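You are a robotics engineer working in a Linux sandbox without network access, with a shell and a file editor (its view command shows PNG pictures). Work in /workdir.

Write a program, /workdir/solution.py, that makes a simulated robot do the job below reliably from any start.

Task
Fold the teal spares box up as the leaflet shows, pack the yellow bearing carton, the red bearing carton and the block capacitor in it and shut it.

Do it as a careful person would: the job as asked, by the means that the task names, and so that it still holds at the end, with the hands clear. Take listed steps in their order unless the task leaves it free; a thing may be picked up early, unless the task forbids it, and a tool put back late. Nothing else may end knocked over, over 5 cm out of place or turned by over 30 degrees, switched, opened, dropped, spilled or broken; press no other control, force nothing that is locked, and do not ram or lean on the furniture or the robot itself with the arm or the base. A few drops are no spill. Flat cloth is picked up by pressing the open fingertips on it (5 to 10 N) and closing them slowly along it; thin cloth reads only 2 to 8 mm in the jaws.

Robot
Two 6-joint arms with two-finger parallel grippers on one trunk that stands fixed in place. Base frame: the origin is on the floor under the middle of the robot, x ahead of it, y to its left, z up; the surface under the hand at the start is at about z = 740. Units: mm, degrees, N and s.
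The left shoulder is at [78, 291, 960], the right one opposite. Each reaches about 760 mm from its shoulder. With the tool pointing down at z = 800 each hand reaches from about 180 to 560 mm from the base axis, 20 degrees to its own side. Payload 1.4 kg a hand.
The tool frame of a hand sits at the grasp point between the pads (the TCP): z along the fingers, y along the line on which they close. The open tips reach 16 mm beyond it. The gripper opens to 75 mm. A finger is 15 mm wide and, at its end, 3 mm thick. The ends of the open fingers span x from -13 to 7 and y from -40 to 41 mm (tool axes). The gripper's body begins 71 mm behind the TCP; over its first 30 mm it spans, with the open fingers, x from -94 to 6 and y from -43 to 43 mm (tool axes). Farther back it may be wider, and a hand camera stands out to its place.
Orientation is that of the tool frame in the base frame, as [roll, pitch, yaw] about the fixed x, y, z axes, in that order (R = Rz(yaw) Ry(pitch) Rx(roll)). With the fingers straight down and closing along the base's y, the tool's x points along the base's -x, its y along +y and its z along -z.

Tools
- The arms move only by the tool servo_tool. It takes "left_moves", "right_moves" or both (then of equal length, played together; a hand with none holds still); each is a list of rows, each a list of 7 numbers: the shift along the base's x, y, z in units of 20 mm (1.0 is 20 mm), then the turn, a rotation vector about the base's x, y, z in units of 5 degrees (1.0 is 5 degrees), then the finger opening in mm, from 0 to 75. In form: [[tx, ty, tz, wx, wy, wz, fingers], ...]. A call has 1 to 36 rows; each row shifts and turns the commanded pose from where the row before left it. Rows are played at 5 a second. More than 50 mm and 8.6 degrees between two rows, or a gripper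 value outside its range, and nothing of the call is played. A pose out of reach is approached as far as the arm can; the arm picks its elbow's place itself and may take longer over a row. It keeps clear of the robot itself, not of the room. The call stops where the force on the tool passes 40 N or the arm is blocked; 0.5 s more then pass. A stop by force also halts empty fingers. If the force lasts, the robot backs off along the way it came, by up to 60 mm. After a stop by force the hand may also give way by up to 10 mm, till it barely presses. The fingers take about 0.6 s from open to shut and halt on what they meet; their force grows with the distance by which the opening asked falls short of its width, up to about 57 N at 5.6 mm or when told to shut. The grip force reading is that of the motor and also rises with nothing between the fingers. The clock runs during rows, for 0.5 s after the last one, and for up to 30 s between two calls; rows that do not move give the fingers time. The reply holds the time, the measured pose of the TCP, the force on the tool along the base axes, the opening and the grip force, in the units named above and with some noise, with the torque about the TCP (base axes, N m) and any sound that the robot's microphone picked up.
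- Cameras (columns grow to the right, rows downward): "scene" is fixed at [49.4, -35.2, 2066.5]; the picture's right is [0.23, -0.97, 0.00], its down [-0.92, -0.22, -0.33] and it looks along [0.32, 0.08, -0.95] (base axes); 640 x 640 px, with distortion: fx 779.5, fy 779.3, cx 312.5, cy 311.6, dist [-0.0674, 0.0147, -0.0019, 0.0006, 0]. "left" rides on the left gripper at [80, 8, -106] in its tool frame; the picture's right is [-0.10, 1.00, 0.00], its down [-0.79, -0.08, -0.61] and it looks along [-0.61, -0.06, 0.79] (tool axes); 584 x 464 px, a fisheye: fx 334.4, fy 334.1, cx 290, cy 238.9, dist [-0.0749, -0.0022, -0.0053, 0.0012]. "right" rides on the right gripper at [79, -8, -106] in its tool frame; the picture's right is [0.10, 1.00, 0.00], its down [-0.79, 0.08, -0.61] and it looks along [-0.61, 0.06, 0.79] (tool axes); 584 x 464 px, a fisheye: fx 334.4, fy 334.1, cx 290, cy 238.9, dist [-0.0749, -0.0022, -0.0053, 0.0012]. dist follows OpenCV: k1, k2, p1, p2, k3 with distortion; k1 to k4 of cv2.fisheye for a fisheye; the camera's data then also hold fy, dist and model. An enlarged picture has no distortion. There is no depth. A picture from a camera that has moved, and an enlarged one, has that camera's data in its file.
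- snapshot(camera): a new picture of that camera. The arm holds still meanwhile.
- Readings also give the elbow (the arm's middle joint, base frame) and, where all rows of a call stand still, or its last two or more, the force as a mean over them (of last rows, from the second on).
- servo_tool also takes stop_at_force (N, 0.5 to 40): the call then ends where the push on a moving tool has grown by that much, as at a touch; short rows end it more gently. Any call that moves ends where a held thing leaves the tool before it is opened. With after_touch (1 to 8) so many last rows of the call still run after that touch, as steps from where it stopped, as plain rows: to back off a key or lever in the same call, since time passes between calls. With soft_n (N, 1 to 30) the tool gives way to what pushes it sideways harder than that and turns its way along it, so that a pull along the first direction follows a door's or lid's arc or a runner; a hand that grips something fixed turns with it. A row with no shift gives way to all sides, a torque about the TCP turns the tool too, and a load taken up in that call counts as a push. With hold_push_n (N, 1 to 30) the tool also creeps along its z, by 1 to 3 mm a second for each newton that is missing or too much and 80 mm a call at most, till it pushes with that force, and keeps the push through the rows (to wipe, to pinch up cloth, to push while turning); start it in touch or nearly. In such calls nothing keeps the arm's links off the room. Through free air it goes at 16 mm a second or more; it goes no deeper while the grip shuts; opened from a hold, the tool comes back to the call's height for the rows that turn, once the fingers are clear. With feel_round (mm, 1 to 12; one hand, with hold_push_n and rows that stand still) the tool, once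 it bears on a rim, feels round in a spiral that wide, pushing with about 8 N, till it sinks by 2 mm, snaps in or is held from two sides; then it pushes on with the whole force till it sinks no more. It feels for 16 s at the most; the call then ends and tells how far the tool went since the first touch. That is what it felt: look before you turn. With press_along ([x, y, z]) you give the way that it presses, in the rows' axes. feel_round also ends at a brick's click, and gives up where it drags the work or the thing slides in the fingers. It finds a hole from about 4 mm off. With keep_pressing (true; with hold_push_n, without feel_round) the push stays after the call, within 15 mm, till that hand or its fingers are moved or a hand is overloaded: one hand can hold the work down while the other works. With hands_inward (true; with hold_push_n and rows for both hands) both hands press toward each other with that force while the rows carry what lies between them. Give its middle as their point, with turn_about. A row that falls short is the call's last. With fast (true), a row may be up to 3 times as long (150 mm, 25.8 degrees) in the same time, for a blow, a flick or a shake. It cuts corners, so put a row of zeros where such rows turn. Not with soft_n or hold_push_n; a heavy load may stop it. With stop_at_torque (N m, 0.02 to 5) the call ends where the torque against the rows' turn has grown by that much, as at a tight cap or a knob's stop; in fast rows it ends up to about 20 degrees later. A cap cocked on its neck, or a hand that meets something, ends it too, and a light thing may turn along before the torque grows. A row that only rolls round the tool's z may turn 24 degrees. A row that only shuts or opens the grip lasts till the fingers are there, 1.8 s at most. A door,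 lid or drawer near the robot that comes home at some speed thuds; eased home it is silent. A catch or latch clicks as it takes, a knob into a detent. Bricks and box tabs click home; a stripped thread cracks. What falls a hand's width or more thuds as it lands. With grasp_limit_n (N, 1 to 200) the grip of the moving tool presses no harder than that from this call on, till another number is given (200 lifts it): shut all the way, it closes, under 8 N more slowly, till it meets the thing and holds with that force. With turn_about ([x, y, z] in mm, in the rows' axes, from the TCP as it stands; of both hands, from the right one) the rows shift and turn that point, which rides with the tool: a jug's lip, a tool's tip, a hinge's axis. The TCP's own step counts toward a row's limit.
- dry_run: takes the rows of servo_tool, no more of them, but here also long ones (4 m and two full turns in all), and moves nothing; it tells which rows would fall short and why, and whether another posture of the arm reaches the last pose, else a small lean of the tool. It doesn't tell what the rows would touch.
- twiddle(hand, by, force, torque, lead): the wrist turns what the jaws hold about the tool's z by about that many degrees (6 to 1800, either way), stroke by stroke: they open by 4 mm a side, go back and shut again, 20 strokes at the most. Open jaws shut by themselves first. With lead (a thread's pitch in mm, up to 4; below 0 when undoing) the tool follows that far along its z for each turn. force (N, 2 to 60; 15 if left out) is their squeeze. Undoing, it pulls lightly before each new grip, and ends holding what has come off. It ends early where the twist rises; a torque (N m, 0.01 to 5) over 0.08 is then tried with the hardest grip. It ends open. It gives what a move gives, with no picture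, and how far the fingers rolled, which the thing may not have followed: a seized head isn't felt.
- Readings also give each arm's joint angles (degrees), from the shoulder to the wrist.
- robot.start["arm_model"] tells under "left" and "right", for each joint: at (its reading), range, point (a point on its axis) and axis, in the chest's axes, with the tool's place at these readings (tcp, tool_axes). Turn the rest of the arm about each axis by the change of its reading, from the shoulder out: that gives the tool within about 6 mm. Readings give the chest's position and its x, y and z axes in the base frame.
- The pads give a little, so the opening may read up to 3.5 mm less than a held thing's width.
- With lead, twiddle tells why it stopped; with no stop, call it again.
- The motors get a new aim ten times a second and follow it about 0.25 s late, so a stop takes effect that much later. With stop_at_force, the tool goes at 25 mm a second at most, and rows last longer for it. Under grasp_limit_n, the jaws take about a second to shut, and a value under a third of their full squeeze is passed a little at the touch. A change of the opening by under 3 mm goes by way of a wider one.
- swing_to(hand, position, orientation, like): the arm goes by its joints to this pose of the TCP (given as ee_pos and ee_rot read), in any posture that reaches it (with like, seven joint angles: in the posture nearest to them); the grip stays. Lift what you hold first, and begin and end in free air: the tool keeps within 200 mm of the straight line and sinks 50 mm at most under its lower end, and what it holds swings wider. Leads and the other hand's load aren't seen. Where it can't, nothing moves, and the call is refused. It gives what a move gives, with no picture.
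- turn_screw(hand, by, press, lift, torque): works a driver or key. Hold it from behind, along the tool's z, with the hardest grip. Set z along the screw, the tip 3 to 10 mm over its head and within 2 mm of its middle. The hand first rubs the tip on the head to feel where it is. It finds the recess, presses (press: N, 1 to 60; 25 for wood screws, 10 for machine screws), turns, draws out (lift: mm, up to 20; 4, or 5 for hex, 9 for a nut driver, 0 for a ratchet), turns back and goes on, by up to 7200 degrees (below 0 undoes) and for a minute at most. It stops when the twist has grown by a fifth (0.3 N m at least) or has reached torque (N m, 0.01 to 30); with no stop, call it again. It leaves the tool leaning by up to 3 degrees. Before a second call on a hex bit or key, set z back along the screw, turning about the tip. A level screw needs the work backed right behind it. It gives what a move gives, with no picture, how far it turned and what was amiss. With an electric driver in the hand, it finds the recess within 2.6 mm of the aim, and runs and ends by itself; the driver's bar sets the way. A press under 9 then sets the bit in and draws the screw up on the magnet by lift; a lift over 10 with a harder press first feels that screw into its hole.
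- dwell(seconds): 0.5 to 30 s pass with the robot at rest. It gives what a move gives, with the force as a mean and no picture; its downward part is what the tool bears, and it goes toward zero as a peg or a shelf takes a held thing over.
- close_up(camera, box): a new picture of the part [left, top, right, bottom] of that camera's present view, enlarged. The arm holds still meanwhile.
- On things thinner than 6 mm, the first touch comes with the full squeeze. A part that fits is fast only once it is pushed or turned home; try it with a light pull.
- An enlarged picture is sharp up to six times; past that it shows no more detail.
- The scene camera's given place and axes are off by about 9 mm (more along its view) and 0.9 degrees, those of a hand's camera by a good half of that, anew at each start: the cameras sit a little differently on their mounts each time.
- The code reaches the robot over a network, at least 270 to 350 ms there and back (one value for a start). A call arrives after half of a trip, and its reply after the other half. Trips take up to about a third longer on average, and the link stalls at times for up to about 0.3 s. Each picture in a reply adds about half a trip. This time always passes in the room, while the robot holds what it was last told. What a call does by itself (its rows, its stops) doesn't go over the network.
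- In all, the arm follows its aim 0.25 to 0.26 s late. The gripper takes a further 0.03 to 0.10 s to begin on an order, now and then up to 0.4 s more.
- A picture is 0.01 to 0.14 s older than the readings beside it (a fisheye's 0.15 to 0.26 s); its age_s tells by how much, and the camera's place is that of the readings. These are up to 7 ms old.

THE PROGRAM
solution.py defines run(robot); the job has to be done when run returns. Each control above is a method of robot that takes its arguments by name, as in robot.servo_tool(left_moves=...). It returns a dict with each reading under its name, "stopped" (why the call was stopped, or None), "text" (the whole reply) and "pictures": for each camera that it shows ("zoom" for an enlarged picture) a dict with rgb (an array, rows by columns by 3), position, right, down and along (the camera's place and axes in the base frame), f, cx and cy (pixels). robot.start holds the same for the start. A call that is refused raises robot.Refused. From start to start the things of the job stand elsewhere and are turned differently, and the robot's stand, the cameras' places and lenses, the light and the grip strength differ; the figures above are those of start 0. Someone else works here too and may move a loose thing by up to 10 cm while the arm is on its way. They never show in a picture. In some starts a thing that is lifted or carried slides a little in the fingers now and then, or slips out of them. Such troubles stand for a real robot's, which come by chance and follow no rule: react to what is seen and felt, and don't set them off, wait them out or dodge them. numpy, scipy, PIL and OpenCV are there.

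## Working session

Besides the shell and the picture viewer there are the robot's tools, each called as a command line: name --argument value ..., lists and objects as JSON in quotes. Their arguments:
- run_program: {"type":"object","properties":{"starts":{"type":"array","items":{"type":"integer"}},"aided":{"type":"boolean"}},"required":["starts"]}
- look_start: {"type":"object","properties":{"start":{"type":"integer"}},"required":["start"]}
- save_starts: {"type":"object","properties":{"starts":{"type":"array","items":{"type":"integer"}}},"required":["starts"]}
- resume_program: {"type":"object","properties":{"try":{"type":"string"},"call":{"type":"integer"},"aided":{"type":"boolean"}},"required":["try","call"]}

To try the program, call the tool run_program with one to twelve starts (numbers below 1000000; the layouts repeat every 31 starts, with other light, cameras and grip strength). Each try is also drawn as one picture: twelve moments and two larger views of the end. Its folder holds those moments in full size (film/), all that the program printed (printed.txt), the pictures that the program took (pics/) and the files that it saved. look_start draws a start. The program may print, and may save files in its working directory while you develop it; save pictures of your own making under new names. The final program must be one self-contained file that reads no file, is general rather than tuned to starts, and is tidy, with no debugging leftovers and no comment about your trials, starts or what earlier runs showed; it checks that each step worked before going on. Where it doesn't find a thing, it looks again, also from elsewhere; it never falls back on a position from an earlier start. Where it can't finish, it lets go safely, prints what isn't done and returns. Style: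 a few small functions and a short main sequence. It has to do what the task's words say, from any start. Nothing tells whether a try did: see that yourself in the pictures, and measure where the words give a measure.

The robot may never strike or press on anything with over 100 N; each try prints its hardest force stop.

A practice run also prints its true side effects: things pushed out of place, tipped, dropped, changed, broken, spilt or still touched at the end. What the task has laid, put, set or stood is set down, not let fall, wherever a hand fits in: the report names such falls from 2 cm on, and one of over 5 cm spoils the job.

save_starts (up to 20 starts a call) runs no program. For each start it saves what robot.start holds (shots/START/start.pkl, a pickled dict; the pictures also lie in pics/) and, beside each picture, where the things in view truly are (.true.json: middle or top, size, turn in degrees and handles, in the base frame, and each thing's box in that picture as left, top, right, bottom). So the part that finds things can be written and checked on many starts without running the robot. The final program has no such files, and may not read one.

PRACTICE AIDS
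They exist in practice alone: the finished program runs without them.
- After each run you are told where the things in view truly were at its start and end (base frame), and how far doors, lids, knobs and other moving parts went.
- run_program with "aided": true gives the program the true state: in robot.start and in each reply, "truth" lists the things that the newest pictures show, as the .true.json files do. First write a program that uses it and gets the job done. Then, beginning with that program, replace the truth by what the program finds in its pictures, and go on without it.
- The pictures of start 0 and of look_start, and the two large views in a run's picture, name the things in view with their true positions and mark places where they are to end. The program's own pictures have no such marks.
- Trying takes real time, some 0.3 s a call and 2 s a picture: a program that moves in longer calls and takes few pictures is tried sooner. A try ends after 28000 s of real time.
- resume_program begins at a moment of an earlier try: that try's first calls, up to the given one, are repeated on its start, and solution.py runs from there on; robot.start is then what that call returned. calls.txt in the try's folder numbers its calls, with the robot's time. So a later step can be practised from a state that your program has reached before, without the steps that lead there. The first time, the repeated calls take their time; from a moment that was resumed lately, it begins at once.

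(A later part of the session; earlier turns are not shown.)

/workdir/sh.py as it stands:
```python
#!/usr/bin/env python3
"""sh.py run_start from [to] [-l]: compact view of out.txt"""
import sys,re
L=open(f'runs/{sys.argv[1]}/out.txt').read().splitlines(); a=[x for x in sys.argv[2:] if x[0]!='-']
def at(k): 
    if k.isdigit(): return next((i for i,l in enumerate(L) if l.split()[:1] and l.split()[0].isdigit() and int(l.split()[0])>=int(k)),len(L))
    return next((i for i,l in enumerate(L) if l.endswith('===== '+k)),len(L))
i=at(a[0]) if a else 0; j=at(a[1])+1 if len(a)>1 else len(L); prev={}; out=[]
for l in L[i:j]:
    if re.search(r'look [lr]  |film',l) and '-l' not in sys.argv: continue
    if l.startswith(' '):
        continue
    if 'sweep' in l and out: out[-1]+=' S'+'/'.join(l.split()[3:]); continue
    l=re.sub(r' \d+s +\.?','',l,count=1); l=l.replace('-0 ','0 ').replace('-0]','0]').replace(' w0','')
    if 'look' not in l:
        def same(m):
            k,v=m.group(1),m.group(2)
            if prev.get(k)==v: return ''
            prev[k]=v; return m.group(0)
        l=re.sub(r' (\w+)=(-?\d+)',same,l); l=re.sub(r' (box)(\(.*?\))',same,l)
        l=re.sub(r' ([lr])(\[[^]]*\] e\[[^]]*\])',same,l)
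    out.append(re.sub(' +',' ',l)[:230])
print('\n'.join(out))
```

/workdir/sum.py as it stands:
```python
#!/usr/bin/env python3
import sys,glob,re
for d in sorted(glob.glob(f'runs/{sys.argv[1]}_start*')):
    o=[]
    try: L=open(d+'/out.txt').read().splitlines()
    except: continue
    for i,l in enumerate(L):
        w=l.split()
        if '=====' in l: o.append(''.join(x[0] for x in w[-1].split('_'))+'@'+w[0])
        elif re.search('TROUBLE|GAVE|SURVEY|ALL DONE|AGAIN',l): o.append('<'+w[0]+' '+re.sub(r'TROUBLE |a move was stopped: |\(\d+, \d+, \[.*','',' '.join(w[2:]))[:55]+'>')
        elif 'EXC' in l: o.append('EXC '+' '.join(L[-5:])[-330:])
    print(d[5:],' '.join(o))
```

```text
truly, at the start (base frame, mm): teal spares box middle [337.0, -52.0, 741.0], turned 176.0 degrees; bearing carton middle [315.0, 234.0, 748.0], turned -95.0 degrees; teal spares box inside top [337.0, -53.0, 743.0], turned 176.0 degrees; bearing carton middle [486.0, 214.0, 748.0], turned -85.0 degrees; block capacitor middle [556.0, -289.0, 750.0], turned -105.0 degrees; teal spares box back wall middle [331.0, -147.0, 741.0], turned to -0.0 degrees (shut 90.0, open 0.0); teal spares box inner wall middle [347.0, 98.0, 741.0], turned to 0.0 degrees (shut 90.0, open 0.0); teal spares box right back ear middle [231.0, -140.0, 741.0], turned to 0.0 degrees (shut 90.0, open 0.0); teal spares box wall top middle [345.0, 71.0, 741.0], turned to -0.0 degrees (shut 90.0, open 0.0); teal spares box right side middle [237.0, -45.0, 741.0], turned to -0.0 degrees (shut 90.0, open 0.0); teal spares box front wall middle [343.0, 44.0, 741.0], turned to -0.0 degrees (shut 90.0, open 0.0); teal spares box lid middle [325.0, -237.0, 741.0], turned to 0.0 degrees (shut 90.0, open 0.0); teal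 spares box left back ear middle [431.0, -153.0, 741.0], turned to 0.0 degrees (shut 90.0, open 0.0); teal spares box left side middle [438.0, -58.0, 741.0], turned to -0.0 degrees (shut 90.0, open 0.0); teal spares box right lid wing middle [235.0, -235.0, 741.0], turned to 0.0 degrees (shut 90.0, open 0.0); teal spares box left front ear middle [444.0, 39.0, 741.0], turned to -0.0 degrees (shut 90.0, open 0.0)
truly, at the end (base frame, mm): teal spares box middle [358.0, 85.0, 741.0], turned -175.0 degrees; teal spares box wall top middle [352.0, 153.0, 790.0], turned to 83.9 degrees (shut 90.0, open 0.0); teal spares box front wall middle [351.0, 156.0, 766.0], turned to 89.4 degrees (shut 90.0, open 0.0); teal spares box inner wall middle [352.0, 149.0, 767.0], turned to 95.2 degrees (shut 90.0, open 0.0); teal spares box left front ear middle [399.0, 157.0, 766.0], turned to 89.6 degrees (shut 90.0, open 0.0); teal spares box lid middle [358.0, 78.0, 787.0], turned to 94.8 degrees (shut 90.0, open 0.0); teal spares box right side middle [281.0, 78.0, 766.0], turned to 89.6 degrees (shut 90.0, open 0.0); teal spares box right lid wing middle [287.0, 73.0, 769.0], turned to 91.0 degrees (shut 90.0, open 0.0); teal spares box left side middle [434.0, 91.0, 766.0], turned to 89.6 degrees (shut 90.0, open 0.0); teal spares box right back ear middle [314.0, 12.0, 766.0], turned to 89.5 degrees (shut 90.0, open 0.0); teal spares box back wall middle [364.0, 12.0, 766.0], turned to 87.5 degrees (shut 90.0, open 0.0); teal spares box left back ear middle [413.0, 21.0, 766.0], turned to 89.4 degrees (shut 90.0, open 0.0); box leaflet middle [751.0, 179.0, 873.0], turned -91.0 degrees
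truly, parts that move: teal spares box back wall turns from 90 (shut) to 0 (open) degrees: -0 at the start, -2.1 to 90.5 on the way, 87.5 at the end; teal spares box inner wall turns from 90 (shut) to 0 (open) degrees: 0 at the start, 0 to 111.2 on the way, 95.2 at the end; teal spares box right back ear turns from 90 (shut) to 0 (open) degrees: 0 at the start, -17.7 to 155.7 on the way, 89.5 at the end; teal spares box wall top turns from 90 (shut) to 0 (open) degrees: -0 at the start, -0.2 to 97.3 on the way, 83.9 at the end; teal spares box right side turns from 90 (shut) to 0 (open) degrees: -0 at the start, -0 to 143.1 on the way, 89.6 at the end; teal spares box front wall turns from 90 (shut) to 0 (open) degrees: -0 at the start, -2.2 to 90.6 on the way, 89.4 at the end; teal spares box lid turns from 90 (shut) to 0 (open) degrees: 0 at the start, -0.3 to 94.8 on the way, 94.8 at the end; teal spares box left back ear turns from 90 (shut) to 0 (open) degrees: 0 at the start, -28 to 155.1 on the way, 89.4 at the end

start 157: the program ran to its end; ended at 1053 s after 437 calls; force stops 0; side effects: none; picture: runs/051_start157/film.png
truly, at the start (base frame, mm): teal spares box middle [372.0, -83.0, 741.0], turned -165.0 degrees; bearing carton middle [370.0, 264.0, 748.0], turned -143.0 degrees; teal spares box inside top [373.0, -85.0, 743.0], turned -165.0 degrees; bearing carton middle [503.0, 168.0, 748.0], turned -81.0 degrees; block capacitor middle [595.0, -90.0, 750.0], turned 53.0 degrees; teal spares box inner wall middle [333.0, 62.0, 741.0], turned to 0.0 degrees (shut 90.0, open 0.0); teal spares box right side middle [275.0, -109.0, 741.0], turned to -0.0 degrees (shut 90.0, open 0.0); teal spares box wall top middle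 [340.0, 36.0, 741.0], turned to -0.0 degrees (shut 90.0, open 0.0); teal spares box right front ear middle [250.0, -15.0, 741.0], turned to -0.0 degrees (shut 90.0, open 0.0); teal spares box right back ear middle [300.0, -201.0, 741.0], turned to 0.0 degrees (shut 90.0, open 0.0); teal spares box front wall middle [347.0, 9.0, 741.0], turned to -0.0 degrees (shut 90.0, open 0.0); teal spares box left front ear middle [444.0, 37.0, 741.0], turned to -0.0 degrees (shut 90.0, open 0.0); teal spares box back wall middle [398.0, -175.0, 741.0], turned to -0.0 degrees (shut 90.0, open 0.0); teal spares box right lid wing middle [335.0, -289.0, 741.0], turned to 0.0 degrees (shut 90.0, open 0.0); teal spares box left side middle [470.0, -57.0, 741.0], turned to -0.0 degrees (shut 90.0, open 0.0); teal spares box lid middle [421.0, -263.0, 741.0], turned to 0.0 degrees (shut 90.0, open 0.0)
truly, at the end (base frame, mm): teal spares box middle [360.0, 86.0, 741.0], turned -173.0 degrees; teal spares box inside top [360.0, 84.0, 743.0], turned -173.0 degrees; teal spares box wall top middle [352.0, 154.0, 790.0], turned to 86.0 degrees (shut 90.0, open 0.0); teal spares box front wall middle [352.0, 157.0, 766.0], turned to 89.4 degrees (shut 90.0, open 0.0); teal spares box inner wall middle [352.0, 150.0, 766.0], turned to 93.1 degrees (shut 90.0, open 0.0); teal spares box right front ear middle [305.0, 148.0, 766.0], turned to 89.6 degrees (shut 90.0, open 0.0); teal spares box lid flap middle [353.0, 146.0, 767.0], turned to 85.7 degrees (shut 90.0, open 0.0); teal spares box left front ear middle [399.0, 159.0, 766.0], turned to 89.6 degrees (shut 90.0, open 0.0); teal spares box lid middle [361.0, 79.0, 788.0], turned to 94.0 degrees (shut 90.0, open 0.0); teal spares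 box right side middle [284.0, 77.0, 766.0], turned to 89.5 degrees (shut 90.0, open 0.0); teal spares box right lid wing middle [289.0, 73.0, 770.0], turned to 91.9 degrees (shut 90.0, open 0.0); teal spares box left lid wing middle [431.0, 89.0, 770.0], turned to 94.0 degrees (shut 90.0, open 0.0); teal spares box left side middle [436.0, 95.0, 766.0], turned to 89.5 degrees (shut 90.0, open 0.0); teal spares box right back ear middle [318.0, 12.0, 766.0], turned to 89.4 degrees (shut 90.0, open 0.0); teal spares box back wall middle [368.0, 14.0, 766.0], turned to 87.5 degrees (shut 90.0, open 0.0); teal spares box left back ear middle [417.0, 24.0, 766.0], turned to 89.4 degrees (shut 90.0, open 0.0)
truly, parts that move: teal spares box inner wall turns from 90 (shut) to 0 (open) degrees: 0 at the start, 0 to 111 on the way, 93.1 at the end; teal spares box right side turns from 90 (shut) to 0 (open) degrees: -0 at the start, -0 to 143.2 on the way, 89.5 at the end; teal spares box wall top turns from 90 (shut) to 0 (open) degrees: -0 at the start, -0.3 to 97.2 on the way, 86 at the end; teal spares box right front ear turns from 90 (shut) to 0 (open) degrees: -0 at the start, -19.8 to 155.4 on the way, 89.6 at the end; teal spares box right back ear turns from 90 (shut) to 0 (open) degrees: 0 at the start, -18.1 to 155.8 on the way, 89.4 at the end; teal spares box front wall turns from 90 (shut) to 0 (open) degrees: -0 at the start, -0.6 to 90.6 on the way, 89.4 at the end; teal spares box left front ear turns from 90 (shut) to 0 (open) degrees: -0 at the start, -24.1 to 149.7 on the way, 89.6 at the end; teal spares box back wall turns from 90 (shut) to 0 (open) degrees: -0 at the start, -0.8 to 90.5 on the way, 87.5 at the end

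start 158: the program ran to its end; ended at 1066 s after 452 calls; force stops 0; side effects: none; picture: runs/051_start158/film.png
truly, at the start (base frame, mm): teal spares box middle [350.0, -139.0, 741.0], turned -38.0 degrees; bearing carton middle [588.0, 133.0, 748.0], turned 49.0 degrees; teal spares box inside top [351.0, -138.0, 743.0], turned -38.0 degrees; bearing carton middle [298.0, 204.0, 748.0], turned 45.0 degrees; block capacitor middle [705.0, -292.0, 750.0], turned -10.0 degrees; teal spares box front wall middle [291.0, -215.0, 741.0], turned to -0.0 degrees (shut 90.0, open 0.0); teal spares box wall top middle [275.0, -237.0, 741.0], turned to -0.0 degrees (shut 90.0, open 0.0); teal spares box right side middle [430.0, -201.0, 741.0], turned to -0.0 degrees (shut 90.0, open 0.0); teal spares box right front ear middle [370.0, -278.0, 741.0], turned to -0.0 degrees (shut 90.0, open 0.0); teal spares box inner wall middle [258.0, -258.0, 741.0], turned to 0.0 degrees (shut 90.0, open 0.0); teal spares box left side middle [270.0, -78.0, 741.0], turned to -0.0 degrees (shut 90.0, open 0.0); teal spares box left front ear middle [211.0, -155.0, 741.0], turned to -0.0 degrees (shut 90.0, open 0.0); teal spares box back wall middle [408.0, -63.0, 741.0], turned to -0.0 degrees (shut 90.0, open 0.0); teal spares box right back ear middle [488.0, -125.0, 741.0], turned to 0.0 degrees (shut 90.0, open 0.0); teal spares box left back ear middle [329.0, -2.0, 741.0], turned to 0.0 degrees (shut 90.0, open 0.0); teal spares box left lid wing middle [394.0, 66.0, 741.0], turned to 0.0 degrees (shut 90.0, open 0.0)
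truly, at the end (base frame, mm): teal spares box middle [359.0, 97.0, 741.0], turned -174.0 degrees; teal spares box wall top middle [353.0, 165.0, 790.0], turned to 83.9 degrees (shut 90.0, open 0.0); teal spares box front wall middle [352.0, 168.0, 766.0], turned to 89.4 degrees (shut 90.0, open 0.0); teal spares box inner wall middle [353.0, 161.0, 767.0], turned to 95.2 degrees (shut 90.0, open 0.0); teal spares box right front ear middle [306.0, 160.0, 766.0], turned to 89.6 degrees (shut 90.0, open 0.0); teal spares box lid flap middle [354.0, 157.0, 767.0], turned to 85.8 degrees (shut 90.0, open 0.0); teal spares box lid middle [360.0, 90.0, 788.0], turned to 93.9 degrees (shut 90.0, open 0.0); teal spares box right side middle [283.0, 89.0, 766.0], turned to 89.5 degrees (shut 90.0, open 0.0); teal spares box right lid wing middle [289.0, 86.0, 770.0], turned to 94.0 degrees (shut 90.0, open 0.0); teal spares box left side middle [436.0, 104.0, 766.0], turned to 89.5 degrees (shut 90.0, open 0.0); teal spares box right back ear middle [317.0, 24.0, 766.0], turned to 89.4 degrees (shut 90.0, open 0.0); teal spares box back wall middle [366.0, 25.0, 766.0], turned to 87.5 degrees (shut 90.0, open 0.0); teal spares box left back ear middle [416.0, 34.0, 766.0], turned to 89.4 degrees (shut 90.0, open 0.0)
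truly, parts that move: teal spares box front wall turns from 90 (shut) to 0 (open) degrees: -0 at the start, -1.7 to 90.6 on the way, 89.4 at the end; teal spares box wall top turns from 90 (shut) to 0 (open) degrees: -0 at the start, -0.3 to 97.6 on the way, 83.9 at the end; teal spares box right side turns from 90 (shut) to 0 (open) degrees: -0 at the start, -0.1 to 143.3 on the way, 89.5 at the end; teal spares box right front ear turns from 90 (shut) to 0 (open) degrees: -0 at the start, -20.3 to 155.5 on the way, 89.6 at the end; teal spares box inner wall turns from 90 (shut) to 0 (open) degrees: 0 at the start, 0 to 110.5 on the way, 95.2 at the end; teal spares box left side turns from 90 (shut) to 0 (open) degrees: -0 at the start, -0.1 to 145.5 on the way, 89.5 at the end; teal spares box left front ear turns from 90 (shut) to 0 (open) degrees: -0 at the start, -25.9 to 153.6 on the way, 89.6 at the end; teal spares box back wall turns from 90 (shut) to 0 (open) degrees: -0 at the start, -0.9 to 90.5 on the way, 87.5 at the end

start 159: the program ran to its end; ended at 1005 s after 425 calls; force stops 0; side effects: none; picture: runs/051_start159/film.png
truly, at the start (base frame, mm): teal spares box middle [298.0, 12.0, 741.0], turned -89.0 degrees; bearing carton middle [424.0, 192.0, 748.0], turned 143.0 degrees; teal spares box inside top [300.0, 12.0, 743.0], turned -89.0 degrees; bearing carton middle [545.0, 183.0, 748.0], turned 20.0 degrees; block capacitor middle [391.0, -162.0, 750.0], turned -67.0 degrees; teal spares box right side middle [300.0, -89.0, 741.0], turned to -0.0 degrees (shut 90.0, open 0.0); teal spares box left side middle [297.0, 112.0, 741.0], turned to -0.0 degrees (shut 90.0, open 0.0); teal spares box left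 back ear middle [392.0, 114.0, 741.0], turned to 0.0 degrees (shut 90.0, open 0.0); teal spares box right back ear middle [395.0, -87.0, 741.0], turned to 0.0 degrees (shut 90.0, open 0.0); teal spares box right front ear middle [203.0, -91.0, 741.0], turned to -0.0 degrees (shut 90.0, open 0.0); teal spares box left front ear middle [199.0, 110.0, 741.0], turned to -0.0 degrees (shut 90.0, open 0.0); teal spares box back wall middle [394.0, 13.0, 741.0], turned to -0.0 degrees (shut 90.0, open 0.0); teal spares box front wall middle [203.0, 10.0, 741.0], turned to -0.0 degrees (shut 90.0, open 0.0); teal spares box left lid wing middle [486.0, 105.0, 741.0], turned to 0.0 degrees (shut 90.0, open 0.0); teal spares box right lid wing middle [489.0, -75.0, 741.0], turned to 0.0 degrees (shut 90.0, open 0.0); teal spares box wall top middle [175.0, 9.0, 741.0], turned to -0.0 degrees (shut 90.0, open 0.0)
truly, at the end (base frame, mm): teal spares box middle [353.0, 82.0, 741.0], turned -173.0 degrees; bearing carton middle [317.0, 95.0, 751.0], turned -173.0 degrees; teal spares box inside top [353.0, 80.0, 743.0], turned -173.0 degrees; teal spares box wall top middle [344.0, 150.0, 790.0], turned to 83.6 degrees (shut 90.0, open 0.0); teal spares box front wall middle [344.0, 153.0, 766.0], turned to 89.4 degrees (shut 90.0, open 0.0); teal spares box inner wall middle [345.0, 146.0, 767.0], turned to 95.5 degrees (shut 90.0, open 0.0); teal spares box left front ear middle [391.0, 156.0, 766.0], turned to 89.6 degrees (shut 90.0, open 0.0); teal spares box lid middle [354.0, 75.0, 786.0], turned to 95.1 degrees (shut 90.0, open 0.0); teal spares box right side middle [277.0, 72.0, 766.0], turned to 89.7 degrees (shut 90.0, open 0.0); teal spares box right lid wing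 middle [284.0, 68.0, 768.0], turned to 94.9 degrees (shut 90.0, open 0.0); teal spares box left side middle [429.0, 91.0, 766.0], turned to 89.7 degrees (shut 90.0, open 0.0); teal spares box left lid wing middle [425.0, 86.0, 768.0], turned to 91.3 degrees (shut 90.0, open 0.0); teal spares box right back ear middle [312.0, 7.0, 766.0], turned to 89.4 degrees (shut 90.0, open 0.0); teal spares box back wall middle [362.0, 10.0, 766.0], turned to 87.5 degrees (shut 90.0, open 0.0); teal spares box left back ear middle [411.0, 20.0, 766.0], turned to 89.4 degrees (shut 90.0, open 0.0); box leaflet middle [704.0, 355.0, 873.0], turned -87.0 degrees
truly, parts that move: teal spares box right side turns from 90 (shut) to 0 (open) degrees: -0 at the start, -0 to 142.5 on the way, 89.7 at the end; teal spares box left side turns from 90 (shut) to 0 (open) degrees: -0 at the start, -0.1 to 145.7 on the way, 89.7 at the end; teal spares box left back ear turns from 90 (shut) to 0 (open) degrees: 0 at the start, -26.6 to 155.2 on the way, 89.4 at the end; teal spares box right back ear turns from 90 (shut) to 0 (open) degrees: 0 at the start, -17.9 to 155.4 on the way, 89.4 at the end; teal spares box right front ear turns from 90 (shut) to 0 (open) degrees: -0 at the start, -17.9 to 155.1 on the way, 89.6 at the end; teal spares box left front ear turns from 90 (shut) to 0 (open) degrees: -0 at the start, -26.6 to 154.3 on the way, 89.6 at the end; teal spares box back wall turns from 90 (shut) to 0 (open) degrees: -0 at the start, -1.3 to 90.5 on the way, 87.5 at the end; teal spares box front wall turns from 90 (shut) to 0 (open) degrees: -0 at the start, -2.6 to 90.7 on the way, 89.4 at the end
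```

```bash
cd /workdir; cp -r src tmp/src_ctx15; ./sum.py 051 | cut -c1-170 | head -90
```

```text
051_start148 b@12 rs@89 <105 AGAIN> <114 AGAIN> ls@149 lbe@169 rbe@182 lfe@195 rfe@208 fw@248 lw@287 rw@318 f@342 y@354 r@366 bc@378 l@434 <434 ALL DONE>
051_start149 b@12 <32 the block capacitor was not gripped (128, 0.5, [16])> <34 AGAIN> <39 the block capacitor was not gripped (128, 0.5, [16])> <41 AGAIN> <46 the block 
051_start150 b@13 rs@93 ls@134 lbe@155 rbe@168 lfe@181 rfe@194 fw@235 <251 AGAIN> lw@283 rw@314 f@338 y@350 r@362 bc@374 l@427 <427 ALL DONE>
051_start151 b@15 rs@79 ls@121 lbe@142 rbe@155 lfe@168 rfe@181 fw@222 lw@260 rw@293 f@318 y@332 r@344 bc@356 l@411 <411 ALL DONE>
051_start152 b@12 <18 stopped in row 7 (left hand): the held thing left the t> <21 AGAIN> <61 a hand could not get where it should (101, 0.0, [3])> rs@134 ls@176 lbe@196 
051_start153 b@12 rs@86 ls@129 lbe@149 rbe@162 lfe@175 rfe@188 fw@228 lw@266 rw@298 f@321 y@334 <342 the red bearing carton was not gripped (122, 0.7, [19])> <344 AGAIN> 
051_start154 b@13 rs@90 ls@131 lbe@151 rbe@164 lfe@177 rfe@190 fw@231 lw@270 rw@300 <309 AGAIN> f@334 y@346 r@358 bc@370 l@425 <425 ALL DONE>
051_start155 b@12 rs@88 <104 AGAIN> ls@139 lbe@159 rbe@172 lfe@185 rfe@198 fw@239 <255 AGAIN> lw@287 rw@319 f@343 y@355 r@369 bc@381 l@435 <435 ALL DONE>
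051_start156 b@13 rs@102 ls@144 lbe@164 rbe@177 lfe@190 rfe@203 fw@243 lw@282 rw@314 f@338 y@350 r@362 bc@376 l@435 <435 ALL DONE>
051_start157 b@13 <50 stopped in row 1 (left hand): the arm was blocked (hand> <54 AGAIN> rs@112 ls@154 lbe@174 rbe@187 lfe@200 rfe@213 fw@253 lw@292 rw@322 f@346 y@358 r
051_start158 b@13 rs@103 <119 AGAIN> ls@154 lbe@174 rbe@187 lfe@200 rfe@213 fw@254 lw@293 rw@325 <349 AGAIN> f@361 y@373 r@385 bc@397 l@450 <450 ALL DONE>
051_start159 b@12 rs@84 ls@126 lbe@146 rbe@159 lfe@172 rfe@185 fw@226 lw@265 rw@296 f@320 y@336 r@350 bc@362 l@423 <423 ALL DONE>
```

```bash
cd /workdir; cat src/e_items.py
```

```text
# ---------------------------------------------------------------- the things to pack

# A thing's size, its place on the box's floor and a test of its colour, given as shares of the table's.
Item = namedtuple("Item", "size slot colour")
ITEMS = {
    "yellow bearing carton": Item((40, 40, 17), (-17, -30), lambda r, g, b: (b < 0.74 * r) & (g > 0.72 * r) & (r > 0.3)),
    "red bearing carton": Item((43, 43, 17), (-17, 30), lambda r, g, b: (g < 0.72 * r) & (r > 0.25)),
    "block capacitor": Item((47, 32, 20), (37, 0), lambda r, g, b: (b > 1.15 * r) & (g < 1.6 * r) & (r < 0.55))}
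CUBOID = np.array(list(np.ndindex(2, 2, 2))) - [0.5, 0.5, 0]
FINE = np.stack(np.meshgrid(np.arange(150, 850, 1.5), np.arange(-580, 580, 1.5), [TABLE], indexing="ij"), -1)[:, :, 0]
# Where the left hand looks round from: x, y, the camera's heading and the pitch. The right one mirrors it.
LOOKOUTS = [(330, 290, 180, 0), (460, 160, 200, 15), (260, 210, 180, -10), (540, 310, 180, 30),
            (500, 260, 220, 15), (500, 360, 140, 15), (420, 410, 120, 0), (300, 260, 220, 15)]
PARKING = [(x, y) for x in range(300, 571, 30) for y in range(-390, 391, 30)]
ELBOW_ROOM = 40
PLAY = [(22, 0, 0), (-22, 0, 0), (0, 22, 0), (0, -22, 0)]
LOW, HIGH = 32, 68  # how high things are carried over the table, and over the box's walls


def centroid(outline):
    moments = cv2.moments(outline)
    return np.array([moments["m10"], moments["m01"]]) / moments["m00"]


def match_outline(blob, size, origin):
    """How well a block of a size, seen from origin, can cover a blob on the table's plane, and at what place."""
    def shadow(place):
        corners = carry(on_table(place), CUBOID * size) - origin
        return cv2.convexHull((origin + corners * (TABLE - origin[2]) / corners[:, 2:])[:, :2].astype("f4"))

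    place, matches = np.r_[centroid(blob), 0], []
    for place[2] in range(0, 180, 3):
        place[:2] += centroid(blob) - centroid(shadow(place))
        common = cv2.intersectConvexConvex(blob, shadow(place))[0]
        matches.append((common / (cv2.contourArea(blob) + cv2.contourArea(shadow(place)) - common), *place))
    return max(matches)


def find_item(view, eye, item):
    """The best match (quality, x, y, heading) for a thing in a picture."""
    rgb = cv2.GaussianBlur(view.picture["rgb"].astype("f4"), (0, 0), 0.7)
    coloured = item.colour(*np.moveaxis(rgb / view.table, -1, 0))
    pixels = project(view.picture, eye, FINE)
    mask = cv2.morphologyEx((sample(coloured * view.lit, pixels) > 0.5).astype("u1"), cv2.MORPH_CLOSE, np.ones((5, 5)))
    mask = cv2.morphologyEx(mask, cv2.MORPH_OPEN, np.ones((3, 3)))
    blue = sample(rgb[..., 2], pixels)
    backdrop = sample((view.card | (view.teal < -0.1)) & ~coloured, pixels)
    matches = [(0, 0, 0, 0)]
    for contour in cv2.findContours(mask, cv2.RETR_LIST, cv2.CHAIN_APPROX_SIMPLE)[0]:
        hull = cv2.convexHull(contour)
        whole = (hull > 0).all() and (hull < np.subtract(mask.shape[::-1], 1)).all()
        if whole and 400 < cv2.contourArea(hull) < 3000 and min(cv2.minAreaRect(hull)[1]) > 14:
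            inside = cv2.fillConvexPoly(np.zeros_like(mask), hull, 1)
            around = cv2.dilate(inside, np.ones((15, 15))) > cv2.dilate(inside, np.ones((5, 5)))
            dark, bright = np.percentile(blue[cv2.erode(inside, np.ones((7, 7))) > 0], [15, 95])
            if backdrop[around].mean() > 0.55 and mask[inside > 0].mean() > 0.55 and bright > 1.6 * dark + 10:
                matches.append(match_outline(FINE[hull[:, 0, 1], hull[:, 0, 0], :2].astype("f4"), item.size, eye[:3, 3]))
    return max(matches)


def spot_item(cell, name, hand):
    """Bring a thing's place up to date from a hand's camera; False if it does not show."""
    view = cell.picture(hand)
    quality, *place = find_item(view, cell.box.eye(cell.arms[hand], view), ITEMS[name])
    cell.robot.say("   spot", name, hand, 100 * quality, np.array(place), cell.robot.item(name))  #dbg
    if quality > 0.7:
        cell.items[name] = np.array(place)
    return quality > 0.7


def place_of(cell, name):
    """Where a thing lies; if that is not known, both hands look round for it."""
    if name in cell.items or any(spot_item(cell, name, hand) for hand in HANDS):
        return cell.items[name]
    for x, y, camera, pitch in LOOKOUTS:
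        for hand, sign in zip(HANDS, (1, -1)):
            cell.send(hand, Way(aim((x, sign * y, TABLE + 160), sign * camera, pitch), OPEN))
            if spot_item(cell, name, hand):
                return cell.items[name]
    raise Trouble(f"the {name} was not found")


def find_items(cell):
    """Note the things that show plainly in the first pictures."""
    views = [(view, cell.box.eye(cell.arms[camera], view) if camera in HANDS else camera_pose(view.picture))
             for camera, view in cell.first_views().items()]
    for name, item in ITEMS.items():
        quality, *place = max(find_item(view, eye, item) for view, eye in views)
        cell.robot.say("   first", name, 100 * quality, np.array(place), cell.robot.item(name))  #dbg
        if quality > 0.78:
            cell.items[name] = np.array(place)


def worth(margin):
    """What a margin of comfort counts: a lack of it much, plenty of it nothing more."""
    return np.minimum(np.minimum(8 * margin - 70, margin), 30)


def gripping(point, camera, pitch):
    return aim(np.add(point, UP * (3.5 + 6.3 * abs(np.sin(np.radians(pitch))))), camera, pitch)


def locate(cell, name, hand, grip):
    """Look for a thing from above a grip, then from higher up, where glare falls elsewhere, then everywhere."""
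    for pose in (shift(UP * 62) @ grip, shift(UP * 100) @ grip @ shift([30, 30, 0])):
        cell.send(hand, Way(pose, OPEN))
        if spot_item(cell, name, hand):
            return
    del cell.items[name]
    place_of(cell, name)


def others(cell, name):
    return np.reshape([place for other, place in cell.items.items() if other != name], (-1, 3))


def best_grip(cell, name, hand, pitch):
    """The merit and the pose of the best grip on a thing, for a hand at a pitch."""
    x, y, angle = place_of(cell, name)
    walls, options = standing(cell.box.shape), []
    for quarter in range(4):
        grip = gripping((x, y, TABLE), angle + 90 * quarter, pitch)
        room = min(min(gap(walls, finger) - 16, gap(others(cell, name), finger) - 38) for finger in carry(grip, [(-4, 38, 0), (-4, -38, 0)]))
        merit = worth(comfort(hand, [grip, shift(UP * 80) @ grip], x + 45).min()) + 2 * min(room, 0)
        options.append((merit + 25 * (quarter % 2) * (ITEMS[name].size[0] != ITEMS[name].size[1]), grip))
    return max(options, key=lambda option: option[0])


def pick(cell, name, hand, pitch):
    """Look at a thing from near by till it is where it was expected, then grip it."""
    for _ in range(4):
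        before, grip = cell.items[name], best_grip(cell, name, hand, pitch)[1]
        locate(cell, name, hand, grip)
        merit, seen = best_grip(cell, name, hand, pitch)
        if merit < -50 and np.linalg.norm((cell.items[name] - before)[:2]) > 25:
            break
        if np.linalg.norm((seen - grip)[:3, 3]) < 18 and np.linalg.norm(turn_between(grip, seen)) < 25:
            way = Way(seen, OPEN)
            cell.move({hand: [raised(way, 50), raised(way, 26)]}, step=14)
            cell.move({hand: [way]}, wait=1)
            cell.carrier = hand
            cell.move({hand: [way._replace(width=0)]}, wait=5, grip=30)
            if not ITEMS[name].size[1] - 7 < cell.arms[hand].width < ITEMS[name].size[0] + 3:
                break
            return
    raise Trouble(f"the {name} was not gripped")


def set_down(cell, name, hand, drop):
    """Carry the held thing low to a pose of the hand, lower it till it rests and let go."""
    arm, walls, frame = cell.arms[hand], standing(cell.box.shape), cell.box.frame
    width = arm.width
    del cell.items[name]
    ways = route(hand, arm.way, Way(shift(UP * (TABLE + LOW - drop[2, 3])) @ drop, 0), TABLE + LOW)
    cell.move({hand: [raised(way, np.interp(gap(walls, way.pose[:3, 3]), [75, 120], [HIGH - LOW, 0])) for way in ways]}, step=30, wait=1, grip=30)
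    if panel_at(carry(np.linalg.inv(frame), drop[:3, 3])) == NAMES.index("floor"):
        with suppress(Trouble):
            drop = cell.sight(hand) @ np.linalg.inv(frame) @ drop
    way = Way(drop, 0)
    cell.move({hand: [raised(way, 18)]}, step=12, grip=30)
    cell.move({hand: [way, way._replace(push=np.r_[-3 * UP, 0, 0, 0])]}, step=4, wait=2, grip=30)
    if arm.width < width - 8:
        raise Trouble(f"the {name} slipped out of the fingers")
    cell.carrier = None
    cell.items[name] = np.r_[drop[:2, 3], np.degrees(np.arctan2(drop[1, 1], drop[0, 1]))]
    way = way._replace(width=width + 13)
    cell.move({hand: [way, way, way, raised(way, 25), raised(way, 62)]}, step=12)
    locate(cell, name, hand, drop)


def plan_move(cell, name, drops, pitches):
    """The merit, hand, pitch and pose for the best of some drops, each a merit, a point and the camera's heading by hand."""
    options = []
    for hand in HANDS:
        for pitch in pitches:
            poses = np.array([gripping(point, cameras[hand], pitch) for _, point, cameras in drops])
            from_other = np.abs(poses[:, 1, 3] - SHOULDERS[other_hand(hand)][1]) - 160
            merits = worth(np.minimum(comfort(hand, poses), from_other)) + [merit for merit, _, _ in drops]
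            options.append((merits.max() + best_grip(cell, name, hand, pitch)[0] - abs(pitch) / 3, hand, pitch, poses[merits.argmax()]))
    return max(options, key=lambda option: option[0])


def move_item(cell, name, plan):
    merit, hand, pitch, drop = plan
    cell.robot.say("move", name, hand, pitch, merit, drop[:3, 3])  #dbg
    pick(cell, name, hand, pitch)
    set_down(cell, name, hand, drop)


def spare_reach(point):
    """By how much a point lies within easy reach of an arm."""
    return 540 - gap(np.array(list(SHOULDERS.values())), point)


def parking_merit(cell, name, swept, point):
    """How free a point is of the blank's way and of the other things, and how well a hand reaches it."""
    room = min(gap(swept, point), gap(others(cell, name), point) - 25)
    return min(room - ELBOW_ROOM, spare_reach(point) / 2, 25)


def park(cell, name, swept):
    """Put a thing where it is out of the way and in easy reach."""
    drops = []
    for point in PARKING:
        cameras = {hand: np.degrees(np.arctan2(*(shoulder[:2] - point)[::-1])) for hand, shoulder in SHOULDERS.items()}
        merit = 2 * parking_merit(cell, name, swept, point) - np.linalg.norm(place_of(cell, name)[:2] - point) / 15
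        drops.append((merit, (*point, TABLE), cameras))
    move_item(cell, name, plan_move(cell, name, drops, (-24, -12, 0, 15, 28, 40, 48)))


def clear_way(cell, places):
    """Park the things that lie where the blank goes on its way to some places, or too far off to be packed from there."""
    def in_the_way(name):
        point = place_of(cell, name)
        return gap(swept, point) < ELBOW_ROOM or spare_reach(point) < 0

    legs = [slide_path(*leg)[::2] for leg in zip([cell.box.place, *places], places)]
    swept = swept_by(np.concatenate(legs + [places + play for play in PLAY]))
    for name in [name for name in ITEMS if in_the_way(name)]:
        persist(cell, lambda: park(cell, name, swept), lambda: not in_the_way(name))


def packed(cell, name):
    """Whether a thing lies in the box, clear of where the flap and the wings go."""
    corners = carry(np.linalg.inv(cell.box.frame) @ on_table(place_of(cell, name)), CUBOID * ITEMS[name].size)
    return -52 < corners[:, 0].min() and corners[:, 0].max() < 74 and np.abs(corners[:, 1]).max() < 70


def put_in(cell, name):
    """Put a thing in the box, by way of a better place if it lies awkwardly."""
    def plan():
        cameras = {"left": cell.box.shape[2] + 180, "right": cell.box.shape[2]}
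        return plan_move(cell, name, [(0, carry(cell.box.frame, (*ITEMS[name].slot, CARD)), cameras)], (10, 22))

    if spare_reach(place_of(cell, name)) < 0 or plan()[0] < -60:
        park(cell, name, swept_by([cell.box.place]))
    move_item(cell, name, plan())
```

```bash
cd /workdir; ./sh.py 051_start149 0 60 | cut -c1-200; grep -E "TROUBLE|GAVE|move |AGAIN" runs/051_start149/out.txt | cut -c1-130 | awk 'NR>14' | head -20; grep -c "" runs/051_start149/out.txt; tail -5 runs/051_start149/out.txt | cut -c1-200
```

```text
3 l[1 1 57] e[1 1 2] w75 r[37 -320 146] e[-1 0 1] w75 box(415,31,0,-20,t0) 
4ends left [array([146.8, 242.2]), array([414. , 220.2])]
5 l[12 13 55] e[0 1 0] w75 w75 
6ends left [array([146.8, 242.2]), array([413.9, 220.2])]
7look l 157 0.7 [21] [423.4 25.4 -21.4] off [-0.6 0.0 -0.5 -1.4 -0.9 -0.1] 
8 r[-2 1 55] e[-2 1 0] w75 l[-183 215 145] e[0 3 0] w75 
9ends right [array([142.1, 218.6]), array([417.7, 241.3])]
10 r[13 12 56] e[1 0 1] w75 w75 
11ends right [array([142. , 218.4]), array([417.7, 241.3])]
12look r 128 0.5 [16] [433.2 37.9 -20.9] off [0.8 0.2 -0.9 -3.8 0.0 -1.2] 
12first yellow bearing carton 95.3 [613.8 187.8 36.0] [606 188 748 129 0]
12first red bearing carton 95.7 [519.7 225.2 78.0] [510 224 748 77 0]
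12first block capacitor 81.7 [743.5 -199.8 21.0] [733 -196 750 12 0]
12===== box
12move yellow bearing carton left 40 86.0 [540.0 330.0 747.5]
13 l[113 205 69] e[-2 1 0] w75 r[20 -342 145] e[0 1 0] w75 
14spot yellow bearing carton left 94.9 [620.2 202.7 126.0] [606 188 748 129 0]
15 l[116 221 35] e[0 0 1] w75 
16 l[117 222 7] e[1 1 0] w75 
17 l[115 223 7] e[-1 2 -1] w40 
18 l[-7 309 28] e[-3 -2 -4] w40 
19 l[-8 309 22] e[-4 -2 -4] w40 
20 l[-7 310 6] e[-2 -1 -1] w40 F[0 0 -3] 
21 l[-4 310 67] e[0 -1 -2] w53 
22 l[-4 311 69] e[0 0 -1] w75 r[20 -342 145] e[-1 1 0] w75 
23spot yellow bearing carton left 96.6 [535.8 330.6 96.0] [523 315 748 96 0]
23move block capacitor right 0 -305.1 [510.0 -390.0 743.5]
24 r[223 -185 46] e[-152 -73 -19] w75 l[-186 198 145] e[0 -1 0] w75 
25spot block capacitor right 64.0 [705.3 -188.0 177.0] [733 -196 750 12 0]
26 r[201 -166 64] e[-176 -97 -40] w75 w75 
27spot block capacitor right 84.1 [760.9 -195.1 3.0] [733 -196 750 12 0]
28 r[228 -179 39] e[-161 -78 -26] w75 w75 
29spot block capacitor right 84.8 [764.7 -198.4 3.0] [733 -196 750 12 0]
30 r[231 -180 13] e[-163 -77 -16] w75 
31 r[232 -180 0] e[-161 -77 -4] w75 
32 r[234 -178 0] e[-160 -76 -4] 
32TROUBLE the block capacitor was not gripped (128, 0.5, [16])
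34 l[-186 198 146] e[0 0 1] w75 r[223 -182 82] e[-11 -4 -3] w12 
34AGAIN
34move block capacitor right 0 -306.2 [510.0 -390.0 743.5]
35 r[228 -182 39] e[-166 -79 -26] w75 l[-187 199 145] e[-1 0 0] w75 
36spot block capacitor right 83.8 [759.7 -196.5 3.0] [733 -196 750 12 0]
37 r[231 -179 14] e[-158 -76 -15] w75 
38 r[231 -178 -1] e[-158 -76 -4] w75 
39 r[233 -178 0] e[-156 -75 -4] 
39TROUBLE the block capacitor was not gripped (128, 0.5, [16])
41 l[-189 198 146] e[-2 0 0] w75 r[221 -184 82] e[-11 -5 -3] w12 
41AGAIN
41move block capacitor right 0 -306.1 [510.0 -390.0 743.5]
42 r[229 -179 37] e[-160 -77 -29] w75 l[-188 198 146] e[-2 -1 1] w75 
43spot block capacitor right 86.0 [759.6 -195.4 3.0] [733 -196 750 12 0]
44 r[231 -178 13] e[-157 -76 -16] w75 
45 r[231 -178 0] e[-157 -76 -4] w75 
46 r[233 -177 0] e[-155 -76 -4] 
46TROUBLE the block capacitor was not gripped (128, 0.5, [16])
48 l[-189 198 146] e[-1 0 0] w75 r[222 -182 81] e[-11 -5 -4] w12 
48AGAIN
48move block capacitor right 0 -306.1 [510.0 -390.0 743.5]
49 r[228 -179 41] e[-160 -78 -24] w75 l[-187 198 144] e[-1 0 -1] w75 
50spot block capacitor right 83.0 [760.2 -195.0 3.0] [733 -196 750 12 0]
51 r[231 -178 15] e[-157 -77 -14] w75 
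52 r[231 -177 0] e[-157 -76 -4] w75 
53 r[231 -177 -1] e[-158 -76 -4] 
53TROUBLE the block capacitor was not gripped (128, 0.5, [16])
55 l[-188 198 145] e[0 0 0] w75 r[220 -181 81] e[-10 -4 -4] w12 
55AGAIN
55TROUBLE the block capacitor was not gripped (128, 0.5, [16])
57 l[-188 198 144] e[0 0 0] w75 r[220 -181 84] e[-1 0 -1] w24 
58look r 43 0.0 [1 1 8] [432.1 35.1 -18.6] off [0.8 -0.5 0.5 -4.4 -0.6 -3.3] 
58AGAIN
58move block capacitor right 0 -306.1 [510.0 -390.0 743.5]
59 r[220 -184 43] e[-164 -70 -23] w75 l[-178 208 145] e[0 -1 0] w75 
60spot block capacitor right 85.6 [758.9 -187.8 6.0] [733 -196 750 12 0]
58 137s AGAIN
58 137s move block capacitor right 0 -306.1 [510.0 -390.0 743.5]
63 152s TROUBLE the block capacitor was not gripped (43, 0.0, [1, 1, 8])
65 160s AGAIN
65 160s move block capacitor right 0 -306.4 [510.0 -390.0 743.5]
70 174s TROUBLE the block capacitor was not gripped (43, 0.0, [1, 1, 8])
72 181s AGAIN
72 181s move block capacitor right 0 -306.5 [510.0 -390.0 743.5]
77 194s TROUBLE the block capacitor was not gripped (43, 0.0, [1, 1, 8])
79 202s AGAIN
79 202s move block capacitor right 0 -306.4 [510.0 -390.0 743.5]
84 215s TROUBLE the block capacitor was not gripped (43, 0.0, [1, 1, 8])
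86 223s AGAIN
86 223s TROUBLE the block capacitor was not gripped (43, 0.0, [1, 1, 8])
89 226s AGAIN
89 226s move block capacitor right 0 -306.5 [510.0 -390.0 743.5]
94 241s TROUBLE the block capacitor was not gripped (44, 0.0, [2, 2, 9])
96 248s AGAIN
96 248s move block capacitor right 0 -306.5 [510.0 -390.0 743.5]
101 262s TROUBLE the block capacitor was not gripped (44, 0.0, [2, 2, 9])
1408
972 2712s look r 47 0.0 [0 0 9] [436.2 35.1 -18.1] off [1.5 0.5 -1.5 -4.4 0.0 -3.2] 
972 2712s AGAIN
972 2712s GAVE UP right_side the block capacitor was not gripped
973 2716s   . l[-185 167 172] e[-1 -8 6] w75 r[205 -195 105] e[-1 -3 4] w48 box(415,31,0,-20,t0)   
974 2719s   . l[-179 201 151] e[1 -8 6] w75 r[-7 -347 145] e[-7 -5 0] w75 box(415,31,0,-20,t0)   
```

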